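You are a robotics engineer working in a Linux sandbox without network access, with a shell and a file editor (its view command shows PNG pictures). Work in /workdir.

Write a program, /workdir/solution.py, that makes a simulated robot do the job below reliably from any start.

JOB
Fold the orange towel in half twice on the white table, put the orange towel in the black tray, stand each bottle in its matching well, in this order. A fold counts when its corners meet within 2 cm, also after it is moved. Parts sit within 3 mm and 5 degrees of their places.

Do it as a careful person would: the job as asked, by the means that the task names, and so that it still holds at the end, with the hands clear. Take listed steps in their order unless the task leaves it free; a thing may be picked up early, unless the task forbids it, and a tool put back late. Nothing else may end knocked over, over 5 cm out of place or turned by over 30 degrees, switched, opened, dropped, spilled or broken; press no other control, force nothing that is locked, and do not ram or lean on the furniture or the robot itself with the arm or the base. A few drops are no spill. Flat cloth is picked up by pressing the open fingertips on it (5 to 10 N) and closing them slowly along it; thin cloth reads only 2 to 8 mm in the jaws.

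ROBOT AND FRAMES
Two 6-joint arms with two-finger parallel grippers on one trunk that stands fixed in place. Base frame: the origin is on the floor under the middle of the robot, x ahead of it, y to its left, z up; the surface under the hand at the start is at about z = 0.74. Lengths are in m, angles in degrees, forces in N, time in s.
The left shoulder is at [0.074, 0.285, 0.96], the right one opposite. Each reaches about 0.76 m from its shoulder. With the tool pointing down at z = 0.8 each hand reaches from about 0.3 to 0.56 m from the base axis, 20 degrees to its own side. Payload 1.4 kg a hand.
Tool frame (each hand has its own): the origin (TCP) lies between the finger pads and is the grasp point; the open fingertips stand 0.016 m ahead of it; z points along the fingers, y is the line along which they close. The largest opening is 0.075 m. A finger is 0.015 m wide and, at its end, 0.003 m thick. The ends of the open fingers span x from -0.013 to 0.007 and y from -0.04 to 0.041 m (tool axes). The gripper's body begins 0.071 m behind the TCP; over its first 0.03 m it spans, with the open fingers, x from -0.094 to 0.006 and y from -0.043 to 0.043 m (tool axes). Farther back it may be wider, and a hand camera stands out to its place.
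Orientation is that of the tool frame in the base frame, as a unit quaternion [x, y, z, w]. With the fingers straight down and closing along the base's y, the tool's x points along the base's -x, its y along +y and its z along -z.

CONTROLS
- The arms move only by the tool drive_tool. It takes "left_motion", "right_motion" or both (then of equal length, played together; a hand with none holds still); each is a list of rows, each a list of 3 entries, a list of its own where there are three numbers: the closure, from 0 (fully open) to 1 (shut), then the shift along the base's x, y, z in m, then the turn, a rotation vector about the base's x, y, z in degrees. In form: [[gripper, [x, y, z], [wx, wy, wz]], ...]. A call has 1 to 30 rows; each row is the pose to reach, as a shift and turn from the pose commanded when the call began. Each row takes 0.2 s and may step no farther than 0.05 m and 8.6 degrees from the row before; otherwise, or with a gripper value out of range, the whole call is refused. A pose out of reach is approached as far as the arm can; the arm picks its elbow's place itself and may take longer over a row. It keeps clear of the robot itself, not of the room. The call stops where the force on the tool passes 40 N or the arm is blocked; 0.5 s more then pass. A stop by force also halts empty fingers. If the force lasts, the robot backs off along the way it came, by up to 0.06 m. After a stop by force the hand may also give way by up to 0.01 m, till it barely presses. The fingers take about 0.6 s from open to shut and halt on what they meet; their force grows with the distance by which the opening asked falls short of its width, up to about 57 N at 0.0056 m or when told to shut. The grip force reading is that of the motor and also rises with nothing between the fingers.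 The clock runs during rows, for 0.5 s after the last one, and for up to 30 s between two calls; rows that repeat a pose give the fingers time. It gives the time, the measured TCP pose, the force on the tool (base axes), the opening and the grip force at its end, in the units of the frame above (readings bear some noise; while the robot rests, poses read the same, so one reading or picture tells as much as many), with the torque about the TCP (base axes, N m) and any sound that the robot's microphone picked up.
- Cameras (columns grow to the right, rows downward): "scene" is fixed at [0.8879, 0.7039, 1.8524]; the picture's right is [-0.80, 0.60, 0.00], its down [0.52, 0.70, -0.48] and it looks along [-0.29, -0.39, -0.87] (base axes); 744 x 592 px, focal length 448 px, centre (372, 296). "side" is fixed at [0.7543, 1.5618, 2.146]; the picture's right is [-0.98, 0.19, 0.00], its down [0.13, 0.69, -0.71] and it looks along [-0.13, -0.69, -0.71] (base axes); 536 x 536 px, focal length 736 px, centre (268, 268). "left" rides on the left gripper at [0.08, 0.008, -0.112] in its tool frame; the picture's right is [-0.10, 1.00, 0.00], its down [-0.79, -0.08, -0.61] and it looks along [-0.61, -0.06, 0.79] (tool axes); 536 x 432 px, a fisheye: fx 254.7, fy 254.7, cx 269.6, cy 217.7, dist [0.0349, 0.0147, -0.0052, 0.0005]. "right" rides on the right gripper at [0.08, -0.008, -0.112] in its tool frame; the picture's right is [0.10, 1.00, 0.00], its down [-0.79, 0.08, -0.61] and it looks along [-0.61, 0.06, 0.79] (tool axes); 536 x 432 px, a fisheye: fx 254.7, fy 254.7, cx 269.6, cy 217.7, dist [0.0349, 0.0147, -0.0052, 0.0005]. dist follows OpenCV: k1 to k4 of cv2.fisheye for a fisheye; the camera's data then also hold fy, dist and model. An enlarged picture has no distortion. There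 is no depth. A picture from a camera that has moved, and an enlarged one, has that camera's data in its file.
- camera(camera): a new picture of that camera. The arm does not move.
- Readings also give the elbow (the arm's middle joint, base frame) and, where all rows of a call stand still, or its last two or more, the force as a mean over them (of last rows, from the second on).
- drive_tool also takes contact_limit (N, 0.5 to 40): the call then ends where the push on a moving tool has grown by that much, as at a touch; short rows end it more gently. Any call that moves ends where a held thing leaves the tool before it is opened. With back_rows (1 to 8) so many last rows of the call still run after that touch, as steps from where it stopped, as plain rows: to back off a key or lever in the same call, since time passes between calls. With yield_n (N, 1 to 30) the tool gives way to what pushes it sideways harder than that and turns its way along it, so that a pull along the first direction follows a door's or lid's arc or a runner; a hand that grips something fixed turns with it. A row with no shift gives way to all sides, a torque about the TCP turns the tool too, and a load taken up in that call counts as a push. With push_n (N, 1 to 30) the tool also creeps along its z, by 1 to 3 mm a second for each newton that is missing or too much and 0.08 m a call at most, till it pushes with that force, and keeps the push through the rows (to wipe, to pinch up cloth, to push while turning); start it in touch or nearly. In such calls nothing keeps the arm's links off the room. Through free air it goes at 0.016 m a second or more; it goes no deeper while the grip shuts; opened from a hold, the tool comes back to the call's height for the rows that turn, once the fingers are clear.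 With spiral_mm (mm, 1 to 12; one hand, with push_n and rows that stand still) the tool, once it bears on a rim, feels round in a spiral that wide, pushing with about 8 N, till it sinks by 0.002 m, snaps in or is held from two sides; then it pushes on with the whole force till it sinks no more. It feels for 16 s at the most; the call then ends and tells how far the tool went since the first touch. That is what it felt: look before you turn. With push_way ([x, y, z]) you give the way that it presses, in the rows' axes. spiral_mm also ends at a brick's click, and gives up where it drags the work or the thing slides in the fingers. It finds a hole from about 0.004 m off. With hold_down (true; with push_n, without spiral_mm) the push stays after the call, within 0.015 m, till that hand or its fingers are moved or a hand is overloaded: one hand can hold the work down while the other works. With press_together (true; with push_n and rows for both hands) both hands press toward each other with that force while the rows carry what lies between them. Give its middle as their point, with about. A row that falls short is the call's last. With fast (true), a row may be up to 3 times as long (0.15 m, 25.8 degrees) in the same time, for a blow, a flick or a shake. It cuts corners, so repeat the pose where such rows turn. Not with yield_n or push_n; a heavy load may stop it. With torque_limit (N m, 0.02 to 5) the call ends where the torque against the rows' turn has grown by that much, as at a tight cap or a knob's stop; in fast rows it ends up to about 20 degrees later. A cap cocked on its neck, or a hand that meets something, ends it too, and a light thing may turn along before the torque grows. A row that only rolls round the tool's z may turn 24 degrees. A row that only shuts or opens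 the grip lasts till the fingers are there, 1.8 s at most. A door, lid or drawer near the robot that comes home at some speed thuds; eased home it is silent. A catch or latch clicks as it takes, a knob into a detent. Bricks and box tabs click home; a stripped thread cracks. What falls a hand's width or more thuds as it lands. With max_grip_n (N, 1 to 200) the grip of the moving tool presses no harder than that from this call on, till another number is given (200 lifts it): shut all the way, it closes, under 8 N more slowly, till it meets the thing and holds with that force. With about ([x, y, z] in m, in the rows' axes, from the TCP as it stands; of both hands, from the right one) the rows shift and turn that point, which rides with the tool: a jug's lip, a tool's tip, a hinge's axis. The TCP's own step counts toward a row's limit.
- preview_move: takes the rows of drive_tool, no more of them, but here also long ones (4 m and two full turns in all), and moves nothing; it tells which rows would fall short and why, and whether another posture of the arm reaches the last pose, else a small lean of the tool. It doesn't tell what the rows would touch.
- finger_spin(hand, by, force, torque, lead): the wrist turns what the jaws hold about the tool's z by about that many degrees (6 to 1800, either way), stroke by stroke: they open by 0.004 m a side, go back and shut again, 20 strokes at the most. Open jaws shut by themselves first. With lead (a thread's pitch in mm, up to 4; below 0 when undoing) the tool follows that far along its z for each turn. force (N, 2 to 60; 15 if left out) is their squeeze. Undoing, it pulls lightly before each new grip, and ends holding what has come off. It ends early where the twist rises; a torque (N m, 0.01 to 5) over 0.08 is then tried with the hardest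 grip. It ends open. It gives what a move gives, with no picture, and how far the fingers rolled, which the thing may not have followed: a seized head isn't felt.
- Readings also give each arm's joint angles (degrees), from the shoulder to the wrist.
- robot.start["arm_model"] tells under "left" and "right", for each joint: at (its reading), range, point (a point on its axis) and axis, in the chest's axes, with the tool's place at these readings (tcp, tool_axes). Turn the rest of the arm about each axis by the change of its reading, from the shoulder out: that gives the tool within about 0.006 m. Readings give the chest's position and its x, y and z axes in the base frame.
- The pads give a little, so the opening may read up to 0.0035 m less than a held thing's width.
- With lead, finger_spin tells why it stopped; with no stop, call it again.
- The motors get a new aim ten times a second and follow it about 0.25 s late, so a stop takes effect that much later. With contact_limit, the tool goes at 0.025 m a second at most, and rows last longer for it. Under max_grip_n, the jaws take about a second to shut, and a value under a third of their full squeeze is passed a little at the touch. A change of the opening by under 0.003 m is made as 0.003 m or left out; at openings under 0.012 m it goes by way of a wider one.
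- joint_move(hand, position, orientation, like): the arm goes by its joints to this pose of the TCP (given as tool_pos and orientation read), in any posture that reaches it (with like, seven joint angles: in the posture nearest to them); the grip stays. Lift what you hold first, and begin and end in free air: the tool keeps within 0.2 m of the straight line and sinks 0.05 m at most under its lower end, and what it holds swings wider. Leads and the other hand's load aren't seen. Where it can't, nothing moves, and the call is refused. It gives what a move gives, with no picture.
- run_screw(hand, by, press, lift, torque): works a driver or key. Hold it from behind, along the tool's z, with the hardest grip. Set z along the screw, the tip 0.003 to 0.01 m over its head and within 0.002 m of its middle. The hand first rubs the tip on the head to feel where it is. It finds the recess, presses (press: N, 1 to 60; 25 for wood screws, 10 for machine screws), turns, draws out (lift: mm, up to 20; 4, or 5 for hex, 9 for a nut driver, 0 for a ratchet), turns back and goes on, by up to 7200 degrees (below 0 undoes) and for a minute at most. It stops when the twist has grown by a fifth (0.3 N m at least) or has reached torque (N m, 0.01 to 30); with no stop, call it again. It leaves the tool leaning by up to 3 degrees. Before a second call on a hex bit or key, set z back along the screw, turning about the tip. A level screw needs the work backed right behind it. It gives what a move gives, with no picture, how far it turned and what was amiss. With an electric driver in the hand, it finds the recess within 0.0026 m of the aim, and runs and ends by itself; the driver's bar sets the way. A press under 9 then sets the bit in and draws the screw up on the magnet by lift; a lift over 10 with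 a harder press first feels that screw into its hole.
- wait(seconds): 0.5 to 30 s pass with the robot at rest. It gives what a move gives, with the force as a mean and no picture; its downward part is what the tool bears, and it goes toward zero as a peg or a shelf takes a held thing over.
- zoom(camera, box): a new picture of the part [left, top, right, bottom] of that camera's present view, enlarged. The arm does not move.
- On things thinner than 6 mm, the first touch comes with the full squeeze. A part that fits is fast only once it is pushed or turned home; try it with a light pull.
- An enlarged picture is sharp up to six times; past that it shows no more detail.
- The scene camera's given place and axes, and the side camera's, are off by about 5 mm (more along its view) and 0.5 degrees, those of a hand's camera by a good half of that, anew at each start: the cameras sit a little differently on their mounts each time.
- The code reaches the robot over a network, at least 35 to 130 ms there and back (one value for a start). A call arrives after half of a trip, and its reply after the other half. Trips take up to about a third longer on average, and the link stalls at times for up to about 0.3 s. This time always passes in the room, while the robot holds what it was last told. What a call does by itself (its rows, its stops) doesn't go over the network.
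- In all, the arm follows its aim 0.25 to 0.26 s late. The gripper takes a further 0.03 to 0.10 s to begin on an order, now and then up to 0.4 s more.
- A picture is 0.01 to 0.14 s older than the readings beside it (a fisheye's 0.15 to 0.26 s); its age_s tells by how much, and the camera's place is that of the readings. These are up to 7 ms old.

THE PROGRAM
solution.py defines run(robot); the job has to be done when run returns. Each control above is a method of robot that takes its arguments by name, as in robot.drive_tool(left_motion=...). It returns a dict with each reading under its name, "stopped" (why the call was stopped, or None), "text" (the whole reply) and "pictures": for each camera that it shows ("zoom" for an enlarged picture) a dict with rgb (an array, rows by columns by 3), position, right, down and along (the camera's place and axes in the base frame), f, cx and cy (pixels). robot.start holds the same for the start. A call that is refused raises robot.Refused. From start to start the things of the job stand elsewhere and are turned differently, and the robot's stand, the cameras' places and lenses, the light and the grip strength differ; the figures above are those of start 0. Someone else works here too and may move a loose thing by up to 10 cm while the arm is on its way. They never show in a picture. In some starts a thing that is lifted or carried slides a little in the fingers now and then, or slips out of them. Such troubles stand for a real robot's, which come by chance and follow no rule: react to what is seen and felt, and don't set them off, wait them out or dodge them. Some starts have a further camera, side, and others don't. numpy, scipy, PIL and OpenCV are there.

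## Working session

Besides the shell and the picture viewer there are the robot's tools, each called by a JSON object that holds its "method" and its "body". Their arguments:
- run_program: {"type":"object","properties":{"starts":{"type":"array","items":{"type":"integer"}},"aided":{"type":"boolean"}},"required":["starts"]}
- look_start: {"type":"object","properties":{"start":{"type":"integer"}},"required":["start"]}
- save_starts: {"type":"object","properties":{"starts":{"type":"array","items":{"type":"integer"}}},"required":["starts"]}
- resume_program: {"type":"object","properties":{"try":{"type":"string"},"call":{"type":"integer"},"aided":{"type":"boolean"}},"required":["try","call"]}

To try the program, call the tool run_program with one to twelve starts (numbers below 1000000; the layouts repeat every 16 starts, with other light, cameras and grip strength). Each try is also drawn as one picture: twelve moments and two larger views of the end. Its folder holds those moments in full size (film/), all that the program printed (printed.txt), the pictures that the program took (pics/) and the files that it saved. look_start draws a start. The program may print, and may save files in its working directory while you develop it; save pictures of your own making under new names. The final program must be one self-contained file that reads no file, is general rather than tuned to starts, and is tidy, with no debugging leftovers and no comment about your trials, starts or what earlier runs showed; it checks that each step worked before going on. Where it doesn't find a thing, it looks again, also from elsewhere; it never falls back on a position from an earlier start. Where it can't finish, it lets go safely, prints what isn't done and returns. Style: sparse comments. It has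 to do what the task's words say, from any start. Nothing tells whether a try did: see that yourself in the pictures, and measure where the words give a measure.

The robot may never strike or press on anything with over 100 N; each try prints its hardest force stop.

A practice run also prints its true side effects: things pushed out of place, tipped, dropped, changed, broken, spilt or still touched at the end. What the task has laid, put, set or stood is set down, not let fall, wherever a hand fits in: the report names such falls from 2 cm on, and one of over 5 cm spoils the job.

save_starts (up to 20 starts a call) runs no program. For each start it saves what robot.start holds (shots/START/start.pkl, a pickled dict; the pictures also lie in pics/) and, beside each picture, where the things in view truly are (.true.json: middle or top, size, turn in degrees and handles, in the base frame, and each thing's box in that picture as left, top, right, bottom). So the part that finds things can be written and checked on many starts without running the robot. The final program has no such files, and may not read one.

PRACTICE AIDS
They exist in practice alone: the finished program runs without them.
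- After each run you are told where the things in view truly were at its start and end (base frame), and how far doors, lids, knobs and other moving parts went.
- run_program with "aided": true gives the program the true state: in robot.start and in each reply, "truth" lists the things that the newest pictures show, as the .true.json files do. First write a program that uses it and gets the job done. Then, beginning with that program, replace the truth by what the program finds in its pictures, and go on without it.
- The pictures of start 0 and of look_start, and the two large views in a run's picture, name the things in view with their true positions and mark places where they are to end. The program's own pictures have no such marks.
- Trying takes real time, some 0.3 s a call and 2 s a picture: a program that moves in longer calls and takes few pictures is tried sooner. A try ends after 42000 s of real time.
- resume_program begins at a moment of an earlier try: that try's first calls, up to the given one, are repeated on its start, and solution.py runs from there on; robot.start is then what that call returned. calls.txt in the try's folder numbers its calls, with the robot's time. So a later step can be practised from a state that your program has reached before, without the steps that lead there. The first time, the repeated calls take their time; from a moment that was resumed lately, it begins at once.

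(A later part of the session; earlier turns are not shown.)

```bash
cd /workdir && ls -la . src dev | head -120 && cat src/a_geometry.py src/b_view.py
```

```text
.:
total 60
drwxr-xr-x  8 agent agent  4096 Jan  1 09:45 .
drwxr-xr-x 22 root  root   4096 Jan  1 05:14 ..
drwxr-xr-x  2 agent agent  4096 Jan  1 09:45 dev
drwxr-xr-x  2 agent agent  4096 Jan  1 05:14 pics
drwxr-xr-x 45 agent agent  4096 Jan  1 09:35 runs
drwxr-xr-x 38 agent agent  4096 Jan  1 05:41 shots
-rw-r--r--  1 agent agent 23633 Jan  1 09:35 solution.py
drwxr-xr-x  2 agent agent  4096 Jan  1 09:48 src
drwxr-xr-x  3 agent agent  4096 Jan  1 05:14 start0

dev:
total 156
drwxr-xr-x 2 agent agent 4096 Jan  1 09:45 .
drwxr-xr-x 8 agent agent 4096 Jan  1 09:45 ..
-rwxr-xr-x 1 agent agent   98 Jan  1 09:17 b.sh
-rw-r--r-- 1 agent agent 9675 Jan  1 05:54 base.py
-rwxr-xr-x 1 agent agent  158 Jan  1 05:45 batch.sh
-rw-r--r-- 1 agent agent  626 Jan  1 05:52 crop.py
-rw-r--r-- 1 agent agent 6308 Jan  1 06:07 dbg.py
-rw-r--r-- 1 agent agent 1080 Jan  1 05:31 e1.py
-rw-r--r-- 1 agent agent 1380 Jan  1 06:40 e10.py
-rw-r--r-- 1 agent agent 1933 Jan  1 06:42 e11.py
-rw-r--r-- 1 agent agent 1381 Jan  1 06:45 e12.py
-rw-r--r-- 1 agent agent 1198 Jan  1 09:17 e13.py
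-rw-r--r-- 1 agent agent 1532 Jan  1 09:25 e14.py
-rw-r--r-- 1 agent agent 2167 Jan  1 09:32 e15.py
-rw-r--r-- 1 agent agent 2330 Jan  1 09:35 e16.py
-rw-r--r-- 1 agent agent 1582 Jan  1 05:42 e2.py
-rw-r--r-- 1 agent agent  959 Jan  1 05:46 e3.py
-rw-r--r-- 1 agent agent 1505 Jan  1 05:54 e4.py
-rw-r--r-- 1 agent agent 1887 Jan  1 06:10 e5.py
-rw-r--r-- 1 agent agent 1741 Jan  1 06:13 e6.py
-rw-r--r-- 1 agent agent 1847 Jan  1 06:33 e7.py
-rw-r--r-- 1 agent agent  783 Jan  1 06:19 e8.py
-rw-r--r-- 1 agent agent  916 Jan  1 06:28 e9.py
-rwxr-xr-x 1 agent agent  258 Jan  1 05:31 last.sh
-rw-r--r-- 1 agent agent  560 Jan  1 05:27 mont.py
-rw-r--r-- 1 agent agent 1502 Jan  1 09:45 off.py
-rwxr-xr-x 1 agent agent  219 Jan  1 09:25 r.sh
-rw-r--r-- 1 agent agent 1160 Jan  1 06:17 see.py
-rwxr-xr-x 1 agent agent  348 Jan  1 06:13 t6.sh
-rw-r--r-- 1 agent agent 1264 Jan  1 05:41 t_cam.py
-rw-r--r-- 1 agent agent  396 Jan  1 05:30 t_kin.py
-rw-r--r-- 1 agent agent  996 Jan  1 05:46 t_top.py
-rw-r--r-- 1 agent agent 4160 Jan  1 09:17 tip.py
-rw-r--r-- 1 agent agent  714 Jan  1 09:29 top.py
-rw-r--r-- 1 agent agent  255 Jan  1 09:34 truths.py

src:
total 44
drwxr-xr-x 2 agent agent  4096 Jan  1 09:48 .
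drwxr-xr-x 8 agent agent  4096 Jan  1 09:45 ..
-rw-r--r-- 1 agent agent  2013 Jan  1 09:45 a_geometry.py
-rw-r--r-- 1 agent agent  6145 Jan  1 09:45 b_view.py
-rw-r--r-- 1 agent agent  8535 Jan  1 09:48 c_things.py
-rw-r--r-- 1 agent agent 10531 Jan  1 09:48 d_arm.py
"""Folds a towel twice, lays it in the tray and stands the bottles in their wells."""
import itertools
import math
from collections import namedtuple

import cv2
import numpy as np
from scipy.spatial.transform import Rotation as Rot

TABLE = 0.74
MAX_OPEN = 0.075
UP = np.array([0.0, 0.0, 1.0])
DOWN_POSE = np.diag([-1.0, 1.0, -1.0])
TIPS = np.array([0.0, 0.0, 0.016])
FINGER = np.array([[0.004, 0, 0.016], [0.004, 0.003, 0.016], [-0.003, 0, 0.016], [0.006, 0.025, -0.05],
                   [0.006, 0.025, -0.065], [0.006, 0, -0.065], [-0.07, 0, -0.065]])


class Setback(Exception):
    """A step did not work out and has to be begun anew."""


def unit(v):
    v = np.asarray(v, float)
    return v / (np.linalg.norm(v, axis=-1, keepdims=True) + 1e-12)


def dist(a, b):
    return float(np.linalg.norm(np.asarray(a, float) - np.asarray(b, float)))


def at(xy, z):
    xy = np.asarray(xy, float)[..., :2]
    return np.concatenate([xy, np.broadcast_to(z, xy.shape[:-1])[..., None]], -1)


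def heading(v):
    return math.degrees(math.atan2(v[1], v[0]))


def way(deg):
    return np.stack([np.cos(np.radians(deg)), np.sin(np.radians(deg))], -1)


def wrap(deg, period=360.0):
    return (deg + period / 2) % period - period / 2


def turn(axis, deg):
    return cv2.Rodrigues(unit(axis) * math.radians(deg))[0]


def angle(r0, r1):
    return math.degrees(math.acos(np.clip((np.trace(r0.T @ r1) - 1) / 2, -1, 1)))


def lattice(low, high, cell):
    return np.stack(np.meshgrid(*(np.arange(a, b, cell) for a, b in zip(low, high))), -1)


def ramp(x, zero, one):
    return np.clip((x - zero) / (one - zero), 0, 1)


def tool_rot(yaw, tilt=0.0):
    """Fingers down, leaning by tilt towards yaw, closing level and across yaw."""
    return turn(UP, yaw) @ turn([0, 1, 0], -tilt) @ DOWN_POSE


def leaning(toward, deg):
    """Swings fingers that point down by deg towards a heading."""
    return turn(at(way(toward - 90), 0), deg)


def closure(width):
    return float(np.clip(1 - width / MAX_OPEN, 0, 1))


HUES = {'orange': (19, 11), 'red': (358, 12), 'yellow': (44, 13), 'green': (130, 40), 'blue': (220, 30)}


def balance(rgb):
    """Colour of white in a picture, from its brighter, pale pixels."""
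    p = rgb.reshape(-1, 3)[::5].astype(float)
    top = p.max(1)
    p = p[(p.min(1) > 0.55 * top) & (top < 250)]
    level = p.mean(1)
    return np.median(p[level >= np.percentile(level, 60)], 0)


class View:
    """A picture with its camera."""

    def __init__(self, pic, white, shift=0.0):
        self.pos = np.array(pic['position'], float) + shift
        self.rot = Rot.from_matrix(np.array([pic['right'], pic['down'], pic['along']], float).T).as_matrix()
        self.f, self.c = float(pic['f']), np.array([pic['cx'], pic['cy']], float) - 0.5
        self.k = np.array(pic['dist'], float) if pic.get('model') == 'fisheye' else None
        self.rgb = cv2.GaussianBlur((pic['rgb'] / white).astype(np.float32), (0, 0), 0.7 if self.k is not None else 1.2)
        self.hsv = cv2.cvtColor(self.rgb, cv2.COLOR_RGB2HSV)
        rows, cols = self.rgb.shape[:2]
        self.clear = np.zeros((rows, cols), np.uint8)
        self.clear[2:-2, 2:-2] = 1
        if self.k is not None:
            self.clear[np.linalg.norm(lattice((0, 0), (cols, rows), 1) - self.c, axis=-1) > 1.08 * self.f] = 0

    def _bent(self, t):
        k = self.k
        return t * (1 + t * t * (k[0] + t * t * (k[1] + t * t * (k[2] + t * t * k[3]))))

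    def project(self, points):
        p = (np.asarray(points, float) - self.pos) @ self.rot
        if self.k is None:
            return self.c + self.f * p[..., :2] / np.maximum(p[..., 2:], 1e-2)
        r = np.hypot(p[..., :1], p[..., 1:2]) + 1e-12
        return self.c + self.f * p[..., :2] / r * self._bent(np.minimum(np.arctan2(r, p[..., 2:]), 1.7))

    def hide(self, points, rim=0.02):
        """Marks the hull of these points as covered."""
        hull = cv2.convexHull(self.project(points).round().astype(np.int32))
        cv2.fillConvexPoly(self.clear, hull, 0)
        cv2.polylines(self.clear, [hull], True, 0, max(1, int(2 * rim * self.f)))

    def pick(self, image, pixels):
        u = np.asarray(pixels, np.float32)
        flat = u.reshape(-1, u.shape[-2], 2)
        out = cv2.remap(image.astype(np.float32), flat[..., 0], flat[..., 1], cv2.INTER_LINEAR)
        return out.reshape(u.shape[:-1] + image.shape[2:])

    def sample(self, image, points):
        return self.pick(image, self.project(points))

    def tint(self, name):
        """How well each pixel matches a colour, from 0 to 1."""
        hue, colour, light = np.moveaxis(self.hsv, -1, 0)
        if name == 'black':
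            return ramp(light, 0.42, 0.28) * ramp(colour * light, 0.16, 0.1)
        if name == 'white':
            return ramp(light, 0.3, 0.45) * ramp(colour, 0.36, 0.24)
        middle, span = HUES[name]
        return ramp(np.abs(wrap(hue - middle)), span + 2, span - 2) * ramp(colour, 0.34, 0.5) * ramp(light, 0.08, 0.16)

    def match(self, parts, places):
        """Score of a pattern at each place; a part is (weight, image, points as seen from the place)."""
        score = 0.0
        for weight, image, points in parts:
            u = self.project(places[..., None, :] + points)
            seen = self.pick(self.clear, u)
            score = score + weight * (self.pick(image, u) * seen).sum(-1) / np.maximum(seen.sum(-1), 0.7 * seen.shape[-1])
        return score

    def fit(self, outline, spread):
        """Parameters that lay a model's lines on the picture's edges, and the share that found an edge.

        outline(parameters) lists (points, sign): the left of the line is brighter (1), darker (-1) or just other (0).
        """
        spread = np.asarray(spread, float)
        logs = np.log(self.rgb + 0.08)
        draws = np.random.default_rng(0).standard_normal((900, len(spread)))

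        def trace(z):
            lines = [(self.project(points), sign) for points, sign in outline(z * spread)]
            return (np.concatenate([(u[1:] + u[:-1]) / 2 for u, _ in lines]),
                    np.concatenate([unit(np.diff(u, axis=0)) @ [[0, -1], [1, 0]] for u, _ in lines]),
                    np.concatenate([[sign] * (len(u) - 1) for u, sign in lines]))

        z, width = np.zeros(len(spread)), 1.2
        pixel = max(1.0, self.f / 450)
        for _ in range(2):
            u, normal, sign = trace(z)
            slope = np.stack([((trace(z + 0.05 * e)[0] - u) * normal).sum(1) / 0.05 for e in np.eye(len(z))]) / pixel
            seen = self.pick(self.clear, u) > 0.99
            if seen.sum() < 10:
                return z * spread, 0.0
            u, normal, sign, slope = u[seen], normal[seen], sign[seen], slope[:, seen]
            reach = int(np.clip(2.5 * width * np.linalg.norm(slope, axis=0).max(), 6, 45))
            ticks = np.arange(-reach, reach + 0.1, 0.5)
            line = u[:, None] + pixel * ticks[:, None] * normal[:, None]
            step = pixel * normal[:, None]
            ahead, behind = self.pick(logs, line + step), self.pick(logs, line - step)
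            change = np.where(sign[:, None] == 0, np.linalg.norm(ahead - behind, axis=-1),
                              sign[:, None] * (ahead.max(-1) - behind.max(-1)))
            edges = np.maximum(change, 0) / (np.abs(change) + 0.2) * self.pick(self.clear, line)
            mean, scatter = z.copy(), np.eye(len(z)) * width
            for _ in range(7):
                tries = mean + draws @ scatter
                shifts = (tries - z) @ slope
                blur = max(0.4, 0.3 * shifts.std(0).mean())
                soft = (edges[:, None] * np.exp(-0.5 * ((ticks[:, None] - ticks) / blur) ** 2)).max(-1)
                found = soft[np.arange(len(u)), np.clip(np.round(2 * (shifts + reach)).astype(int), 0, len(ticks) - 1)]
                best = np.argsort(0.5 * (tries ** 2).sum(1) - 100 * found.mean(1))[:40]
                mean = tries[best].mean(0)
                scatter = 1.3 * np.linalg.cholesky(np.cov(tries[best].T).reshape(len(z), -1) + 1e-6 * np.eye(len(z))).T
            z, width = mean, 0.5
        return z * spread, float((found[best[0]] > 0.25).mean())
```

```bash
cd /workdir && cat src/c_things.py src/d_arm.py
```

```text
SIZES = {'green': (0.021, 0.09), 'yellow': (0.020, 0.10), 'blue': (0.018, 0.10), 'red': (0.020, 0.11), 'white': (0.021, 0.11)}
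CAP_RADIUS, CAP_HEIGHT, NECK = 0.0127, 0.022, 0.034
TRAY_HALF, RIM, TRAY_FLOOR = np.array([0.14, 0.155]), 0.03, 0.004
WELL_PITCH, WELL_ROW, BAY = 0.0536, 0.119, -0.033
SIDE = 0.357


def hide_hand(view, pos, rot, width):
    for side in (1, -1):
        view.hide(pos + ((FINGER + [0, width / 2, 0]) * [1, side, 1]) @ rot.T, 0.03)
    view.hide(pos + np.array([[0.006, y, z] for y in (-0.055, 0.055) for z in (-0.058, -0.08, -0.11, -0.14)]) @ rot.T)


def box_rim(half, count=6):
    ends = half * np.array([[1, 1], [-1, 1], [-1, -1], [1, -1], [1, 1]])
    return np.concatenate([np.linspace(a, b, count, endpoint=False) for a, b in zip(ends, ends[1:])])


class Tray:
    """The tray: its middle at the height of the rim, its turn and the colours of its wells."""

    def __init__(self, middle, yaw, colours=None):
        self.middle, self.rot, self.colours = middle, turn(UP, yaw), colours

    @classmethod
    def find(cls, view, colours=None):
        black = view.tint('black')
        rings = cv2.GaussianBlur(1 - black, (0, 0), 2)
        places = at(lattice((0.2, -0.36), (0.62, 0.16), 0.007), TABLE + RIM)
        best = (0.0, None, None)
        for yaw in range(-15, 16, 5):
            rot = turn(UP, yaw)
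            wells = np.array([[(i - 2) * WELL_PITCH + x, WELL_ROW + y, 0] for i in range(5) for x, y in 0.022 * way(np.arange(0, 360, 90))])
            score = view.match([(1, black, at(box_rim(TRAY_HALF - 0.006), 0) @ rot.T), (0.7, rings, wells @ rot.T),
                                (-1, black, at(box_rim(TRAY_HALF + 0.014), -RIM / 2) @ rot.T)], places)
            best = max(best, (score.max(), places.reshape(-1, 3)[score.argmax()], yaw), key=lambda b: b[0])
        if best[0] < 0.6:
            return None
        tray = cls(best[1], best[2], colours)
        if colours is None:
            tray.refine(view, 0.006)
            circles = [tray.circle(i, 0.023, 0, np.arange(0, 360, 15)) for i in range(5)]
            tints = {name: view.sample(view.tint(name), circles).mean(1) for name in SIZES}
            tray.colours = max(itertools.permutations(SIZES), key=lambda order: sum(tints[n][i] for i, n in enumerate(order)))
            if min(tints[n][i] for i, n in enumerate(tray.colours)) < 0.2:
                return None
        return tray if tray.refine(view, 0.005) else None

    def place(self, x, y, z=0.0):
        return self.middle + self.rot @ [x, y, z]

    def well(self, colour):
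        return self.place((self.colours.index(colour) - 2) * WELL_PITCH, WELL_ROW)

    def circle(self, i, radius, z, angles):
        return self.place((i - 2) * WELL_PITCH, WELL_ROW) + at(radius * way(angles), z) @ self.rot.T

    def outline(self, colours=None):
        angles, lines = np.linspace(0, 360, 25), []
        for i in range(5):
            if colours is None or self.colours[i] in colours:
                radius = SIZES[self.colours[i]][0] if self.colours else 0.02
                lines += [(self.circle(i, radius + 0.0053, 0, angles), 1), (self.circle(i, radius + 0.001, -0.002, -angles), 1)]
        return lines

    def refine(self, view, spread):
        lines, pivot = self.outline(), self.place(0, WELL_ROW)
        spin = lambda x: cv2.Rodrigues(x[3:])[0]
        x, found = view.fit(lambda x: [((p - pivot) @ spin(x).T + pivot + x[:3], s) for p, s in lines],
                            [spread, spread, min(spread, 0.005), 0.006, 0.006, 4 * spread])
        if found > 0.7:
            self.rot = turn(UP, heading(spin(x) @ self.rot[:, 0]))
            self.middle = pivot + x[:3] - self.rot @ [0, WELL_ROW, 0]
        return found > 0.7

    def gap(self, points):
        """Level distance of points from the tray, below zero within it."""
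        return (np.abs((at(points, 0) - self.middle) @ self.rot[:, :2]) - TRAY_HALF).max(-1)


class Bottle:
    """A bottle: the middle of its foot and the way from there to its cap."""

    def __init__(self, colour, foot=None, axis=UP):
        self.colour, self.foot, self.axis = colour, foot, axis
        self.radius, self.height = SIZES[colour]

    @property
    def upright(self):
        return self.axis[2] > 0.9

    def point(self, height):
        return self.foot + self.axis * height

    @staticmethod
    def around(view, foot, axis, radius, heights, angles):
        """Points round the axis, angles counting from the side that faces the camera."""
        rel = view.pos - foot
        front = unit(rel - (rel @ axis)[..., None] * axis)[..., None, :]
        heights, angles = (a.reshape(-1, 1) for a in np.broadcast_arrays(np.array(heights), np.radians(angles)))
        return heights * axis + radius * (np.cos(angles) * front + np.sin(angles) * np.cross(axis, front))

    def hull(self, view):
        angles = np.arange(0, 360, 30)
        return self.foot + np.concatenate([self.around(view, self.foot, self.axis, r, z, angles) for r, z in
                                           ((self.radius, 0), (self.radius, self.height - NECK), (CAP_RADIUS, self.height))])

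    def outline(self, view, foot, axis, sunk=0.0):
        rel = view.pos - foot
        away = np.linalg.norm(np.cross(rel, axis))
        body, cap = (math.degrees(math.acos(min(0.9, r / away))) for r in (self.radius, CAP_RADIUS))
        r, top, neck, span = self.radius, self.height, self.height - CAP_HEIGHT, np.linspace
        shaft = span(sunk + 0.003, top - NECK - 0.002, 9)
        lines = [(r, shaft, body, 0), (r, shaft, -body, 0), (r, top - NECK, span(-body, body, 7), 0),
                 (CAP_RADIUS, span(neck, top, 6), cap, -1), (CAP_RADIUS, span(top, neck, 6), -cap, -1),
                 (CAP_RADIUS, top, span(cap, 360 - cap if rel @ axis > top else -cap, 11), -1),
                 (CAP_RADIUS, neck, span(-cap, cap, 9), -1)]
        if not sunk:
            lines.append((r, 0, span(-body, body if rel @ axis > 0 else body - 360, 13), 0))
        return [(foot + self.around(view, foot, axis, *line[:3]), line[3]) for line in lines]

    def score(self, view, feet, axis):
        """How much the picture looks like this bottle with its foot at each of these places."""
        black, tint = view.tint('black'), view.tint(self.colour)
        ring = lambda *args: self.around(view, feet, axis, *args)
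        shaft, top = np.linspace(0.008, self.height - NECK, 4)[:, None], self.height
        parts = [(1, tint, ring(self.radius, shaft, [-45, 0, 45])),
                 (1, black, ring(CAP_RADIUS * 0.7, [[top - 0.014], [top - 0.003]], [-80, 0, 80])),
                 (-0.8, black, ring(CAP_RADIUS * 1.6, [top - 0.012, top - 0.012, top + 0.008, top + 0.008], [90, -90, 150, -150]))]
        if self.colour == 'white':
            return view.match(parts, feet) - 0.1
        return view.match(parts + [(-0.5, tint, ring(self.radius * 1.4, shaft, [-90, 90]))], feet)

    def search(self, view, places, axes=(UP,)):
        """The best match among these places, and its score."""
        best = (-1.0, None)
        for axis in axes:
            feet = places.reshape(-1, 3) + UP * self.radius * (1 - axis[2]) - at(axis, 0) * self.height / 2
            score = self.score(view, feet, axis)
            best = max(best, (score.max(), Bottle(self.colour, feet[score.argmax()], axis)), key=lambda b: b[0])
        return best

    def refine(self, view, spread=0.005, lean=0.02, sunk=0.0):
        """Fits the outline to the picture and gives the share of it that was found."""
        across = unit(np.cross(self.axis, view.pos - self.foot))
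        middle = self.point(self.height / 2)

        def pose(x):
            axis = unit(self.axis + x[3] * across + x[4] * np.cross(self.axis, across))
            return middle + x[:3] - axis * self.height / 2, axis

        x, found = view.fit(lambda x: self.outline(view, *pose(x), sunk), [spread, spread, min(spread, 0.005), lean, lean])
        if found > 0.5:
            self.foot, self.axis = pose(x)
        return found

    def gap(self, points):
        """Distance of points from the bottle's surface."""
        rel = points - self.foot
        along = rel @ self.axis
        out = np.linalg.norm(rel - along[..., None] * self.axis, axis=-1)
        gaps = [np.hypot(np.maximum(out - r, 0), np.maximum(np.maximum(along - top, -along), 0)) + np.minimum(np.maximum(out - r, along - top), 0)
                for r, top in ((self.radius, self.height - NECK + 0.004), (CAP_RADIUS, self.height))]
        return np.minimum(*gaps)


class Kinematics:
    """Closed-form reach of one arm, with lengths taken from the arm model."""

    def __init__(self, model, chest):
        p, axes = np.array(model['point']), np.array(model['axis'])
        self.base, self.height = p[0][:2] + chest[:2], p[1][2] + chest[2]
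        self.offset = dist(p[1][:2], p[0][:2])
        self.upper, self.fore = dist(p[3], p[1]), dist(p[4], p[3])
        self.kink = model['at'][3] - math.degrees(math.acos(unit(p[3] - p[1]) @ unit(p[4] - p[3])))
        centre = p[6] + axes[6] * ((p[5] - p[6]) @ axes[6])
        self.wrist = dist(centre, p[4])
        self.centre = np.array(model['tool_axes']) @ (centre - np.array(model['tcp']))

    def margin(self, pos, rot):
        """Room left to the nearest limit, in degrees or, for the stretch, millimetres."""
        w = pos + rot @ self.centre
        swing = math.atan2(w[1] - self.base[1], w[0] - self.base[0])
        c, s = math.cos(swing), math.sin(swing)
        x, y, z = (np.array([[c, s, 0], [-s, c, 0], [0, 0, 1]]) @ rot).T
        pitch = math.atan2(z[0], z[2]) % (2 * math.pi)
        out = math.hypot(w[0] - self.base[0], w[1] - self.base[1]) - self.offset - self.wrist * math.sin(pitch)
        up = w[2] - self.height - self.wrist * math.cos(pitch)
        span = math.hypot(out, up)
        bend = math.acos(max(-1, min(1, (span ** 2 - self.upper ** 2 - self.fore ** 2) / (2 * self.upper * self.fore))))
        shoulder = math.degrees(math.atan2(out, up) - math.atan2(self.fore * math.sin(bend), self.upper + self.fore * math.cos(bend)))
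        elbow = math.degrees(bend) + self.kink
        roll = math.atan2(*(v[0] * math.cos(pitch) - v[2] * math.sin(pitch) for v in (y, x)))
        return min(1000 * (self.upper + self.fore - span), 170 - elbow, 88 - abs(math.degrees(pitch) - shoulder - elbow),
                   88 - abs(math.degrees(math.asin(z[1] * 0.999))), 124 - abs(math.degrees(roll)),
                   118 - shoulder, shoulder + 60, 120 - abs(math.degrees(swing)))


def between(a, b, t):
    """A pose between two; the hand turns about the vertical the way that faces away from the robot."""
    first, last = (Rot.from_matrix(pose[1] @ DOWN_POSE).as_euler('YXZ') for pose in (a, b))
    if angle(a[1], b[1]) < 60:
        rot = Rot.from_rotvec(Rot.from_matrix(b[1] @ a[1].T).as_rotvec() * t).as_matrix() @ a[1]
    else:
        rot = Rot.from_euler('YXZ', first + (last - first) * t).as_matrix() @ DOWN_POSE
    return a[0] + (b[0] - a[0]) * t, rot


class Arm:
    """One arm: keeps the commanded pose, turns paths into rows and looks through the hand's camera."""

    def __init__(self, rig, hand):
        self.rig, self.hand = rig, hand
        start = rig.robot.start
        self.kin = Kinematics(start['arm_model'][hand], np.array(start['chest position']))
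        self.aim, self.aim_rot, self.grip = self.pos, self.rot, closure(self.width)
        self.white, self.mount, self.floor = balance(start['pictures'][hand]['rgb']), np.zeros(3), TABLE

    @property
    def pos(self):
        return np.array(self.rig.last[self.hand + '_tool_pos'], float)

    @property
    def rot(self):
        return Rot.from_quat(self.rig.last[self.hand + '_orientation']).as_matrix()

    @property
    def width(self):
        return float(self.rig.last[self.hand + '_width'])

    @property
    def tips(self):
        return self.pos + self.rot @ TIPS

    def radial(self, point):
        return heading(point[:2] - self.kin.base)

    def eased(self, point, rot, need=16, about=TIPS):
        """The pose that puts a point of the tool here, leaned no more than the reach asks for."""
        best = (-1e9, None)
        for deg in sorted(range(-30, 80, 2), key=abs):
            lean = leaning(self.radial(point), deg) @ rot
            pos = point - lean @ about
            best = max(best, (self.kin.margin(pos, lean) - 0.02 * abs(deg), (pos, lean)), key=lambda b: b[0])
            if best[0] > need:
                break
        return best[1]

    def steps(self, path, step=0.04, count=None):
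        """Poses one row apart along a path of (position, rotation)."""
        poses, a = [], (self.aim, self.aim_rot)
        for b in path:
            n = count or max(1, math.ceil(dist(a[0], b[0]) / step - 1e-6), math.ceil(angle(a[1], b[1]) / 8))
            while True:
                leg = [between(a, b, i / n) for i in range(n + 1)]
                if max(angle(u[1], v[1]) for u, v in zip(leg, leg[1:])) <= 8.2:
                    break
                n += 1
            poses, a = poses + leg[1:], b
        return poses

    def follow(self, path, step=0.04, **options):
        return self.rig.play({self: self.steps(path, step)}, **options)

    def shift(self, by, step=0.02, **options):
        return self.follow([(self.aim + by, self.aim_rot)], step, **options)

    def settle(self, pos, within=0.001):
        """Makes up for the give of the joints."""
        for _ in range(3):
            if dist(pos, self.pos) > within:
                self.shift(pos - self.pos)

    def travel(self, pos, rot, width=None):
        """Goes to a pose by way of a height that is clear of all things."""
        if width is not None:
            self.grip = closure(width)
        a, b = (self.aim, self.aim_rot), (pos, rot)
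        if dist(a[0][:2], b[0][:2]) > 0.03 or angle(a[1], b[1]) > 25:
            corners = [a] + [(at(p, max(p[2], TABLE + 0.17 + 0.06 * abs(r[2, 0]))), r) for p, r in (a, b)] + [b]
        else:
            corners = [a, b]
        path = []
        for u, v in zip(corners, corners[1:]):
            n = math.ceil(max(dist(u[0], v[0]) / 0.042, angle(u[1], v[1]) / 7.0) - 1e-3)
            path += [self.eased(*between(u, v, (i + 1) / n), 10, np.zeros(3)) for i in range(n)]
        return self.follow(path[:-1] + [b], 0.048)

    def open(self, width, rows=2, **options):
        self.grip = closure(width)
        return self.rig.play({self: [(self.aim, self.aim_rot)] * rows}, **options)

    def look(self, box=None, rest=True):
        if rest:
            self.rig.wait()
        robot = self.rig.robot
        pic = robot.zoom(camera=self.hand, box=box)['pictures']['zoom'] if box else robot.camera(camera=self.hand)['pictures'][self.hand]
        view = View(pic, self.white, self.rot @ self.mount)
        hide_hand(view, self.pos, self.rot, self.width)
        return view

    def overlook(self, points):
        """Looks at these points from where the camera best takes them in."""
        middle, best = points.mean(0), (-1e9, None)
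        for back, z, tilt, spin in itertools.product(np.arange(-0.05, 0.31, 0.05), (0.93, 0.98, 1.03, 1.08, 1.13),
                                                     range(0, 51, 10), (0, -45, 45)):
            out = self.radial(middle)
            pos, rot = at(middle[:2] - back * way(out), z), leaning(out, tilt) @ tool_rot(out + spin)
            if pos[0] < 0.2 or self.kin.margin(pos, rot) < 14:
                continue
            rays = unit((points - pos) @ rot - [0.08, 0, -0.112])
            ahead = np.degrees(np.arctan2(-rays[:, 0], rays[:, 2]))
            seen = ramp(ahead, -10, -4) * ramp(ahead, np.where(np.abs(rays[:, 1]) < 0.17, 48, 32), 26) * (np.abs(rays[:, 1]) < 0.7)
            eye = pos + rot @ [0.08, 0, -0.112] - middle
            score = seen.mean() - 0.003 * math.degrees(math.acos(unit(eye)[2])) - 0.2 * np.linalg.norm(eye) - 0.0003 * abs(spin)
            best = max(best, (score, (pos, rot)), key=lambda b: b[0])
        self.travel(*best[1], MAX_OPEN)
        return self.look()

    def calibrate(self):
        """Measures how the camera sits on its mount from the open fingers, seen against the table."""
        view = self.look()
        self.white = balance(np.clip(view.rgb * self.white, 0, 255))
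        view.clear[2:-2, 2:-2] = 1
        corners = np.array([[-0.0186, 0.0603], [0.0022, 0.0418], [0.0019, 0.0389], [-0.0074, 0.0388], [-0.0327, 0.0437]])
        edge = at(np.concatenate([np.linspace(a, b, 4, endpoint=False) for a, b in zip(corners, corners[1:])]), TIPS[2])
        pos, rot = self.pos, self.rot
        x, found = view.fit(lambda x: [(pos + (e + at(x, 0)) @ rot.T, -1) for e in (edge[::-1], edge * [1, -1, 1])], [0.003, 0.003])
        LOG('mount', self.hand, 1000 * x, found)
        if found > 0.8:
            self.mount = self.mount - at(x, 0)
        return found > 0.8

    def park(self):
        side = math.copysign(1, self.kin.base[1])
        self.travel(*self.eased(np.array([0.28, 0.42 * side, 0.98]), tool_rot(20 * side)), MAX_OPEN)


class Rig:
    """Both arms and the latest readings."""

    def __init__(self, robot):
        self.robot, self.last = robot, robot.start
        self.left, self.right = Arm(self, 'left'), Arm(self, 'right')

    def play(self, plans, pressing=False, **options):
        """Runs poses on one or both arms; tells whether they got there."""
        n = max(len(poses) for poses in plans.values())
        for i in range(0, n, 30):
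            parts = {arm: (poses + poses[-1:] * n)[i:min(n, i + 30)] for arm, poses in plans.items()}
            self.last = self.robot.drive_tool(**options, **{arm.hand + '_motion': [
                [arm.grip, (pos - arm.aim).tolist(), np.degrees(Rot.from_matrix(rot @ arm.aim_rot.T).as_rotvec()).tolist()]
                for pos, rot in poses] for arm, poses in parts.items()})
            arrived = not self.last['stopped']
            for arm, poses in parts.items():
                arm.aim, arm.aim_rot = poses[-1]
                astray = not pressing and (dist(arm.pos, arm.aim) > 0.014 or angle(arm.rot, arm.aim_rot) > 3.5)
                LOG('call', arm, astray)
                if astray or self.last['stopped']:
                    arm.aim, arm.aim_rot, arrived = arm.pos, arm.rot, False
            if not arrived:
                return False
        return True

    def together(self, paths, step=0.03, **options):
        """Moves both arms through paths of equally many legs, leg by leg in step."""
        plans, start = {arm: [] for arm in paths}, {arm: (arm.aim, arm.aim_rot) for arm in paths}
        for legs in zip(*paths.values()):
            n = max(len(arm.steps([leg], step)) for arm, leg in zip(paths, legs))
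            for arm, leg in zip(paths, legs):
                plans[arm] += arm.steps([leg], count=n)
                arm.aim, arm.aim_rot = leg
        for arm in paths:
            arm.aim, arm.aim_rot = start[arm]
        return self.play(plans, **options)

    def wait(self):
        self.last = self.robot.wait(seconds=0.5)
```

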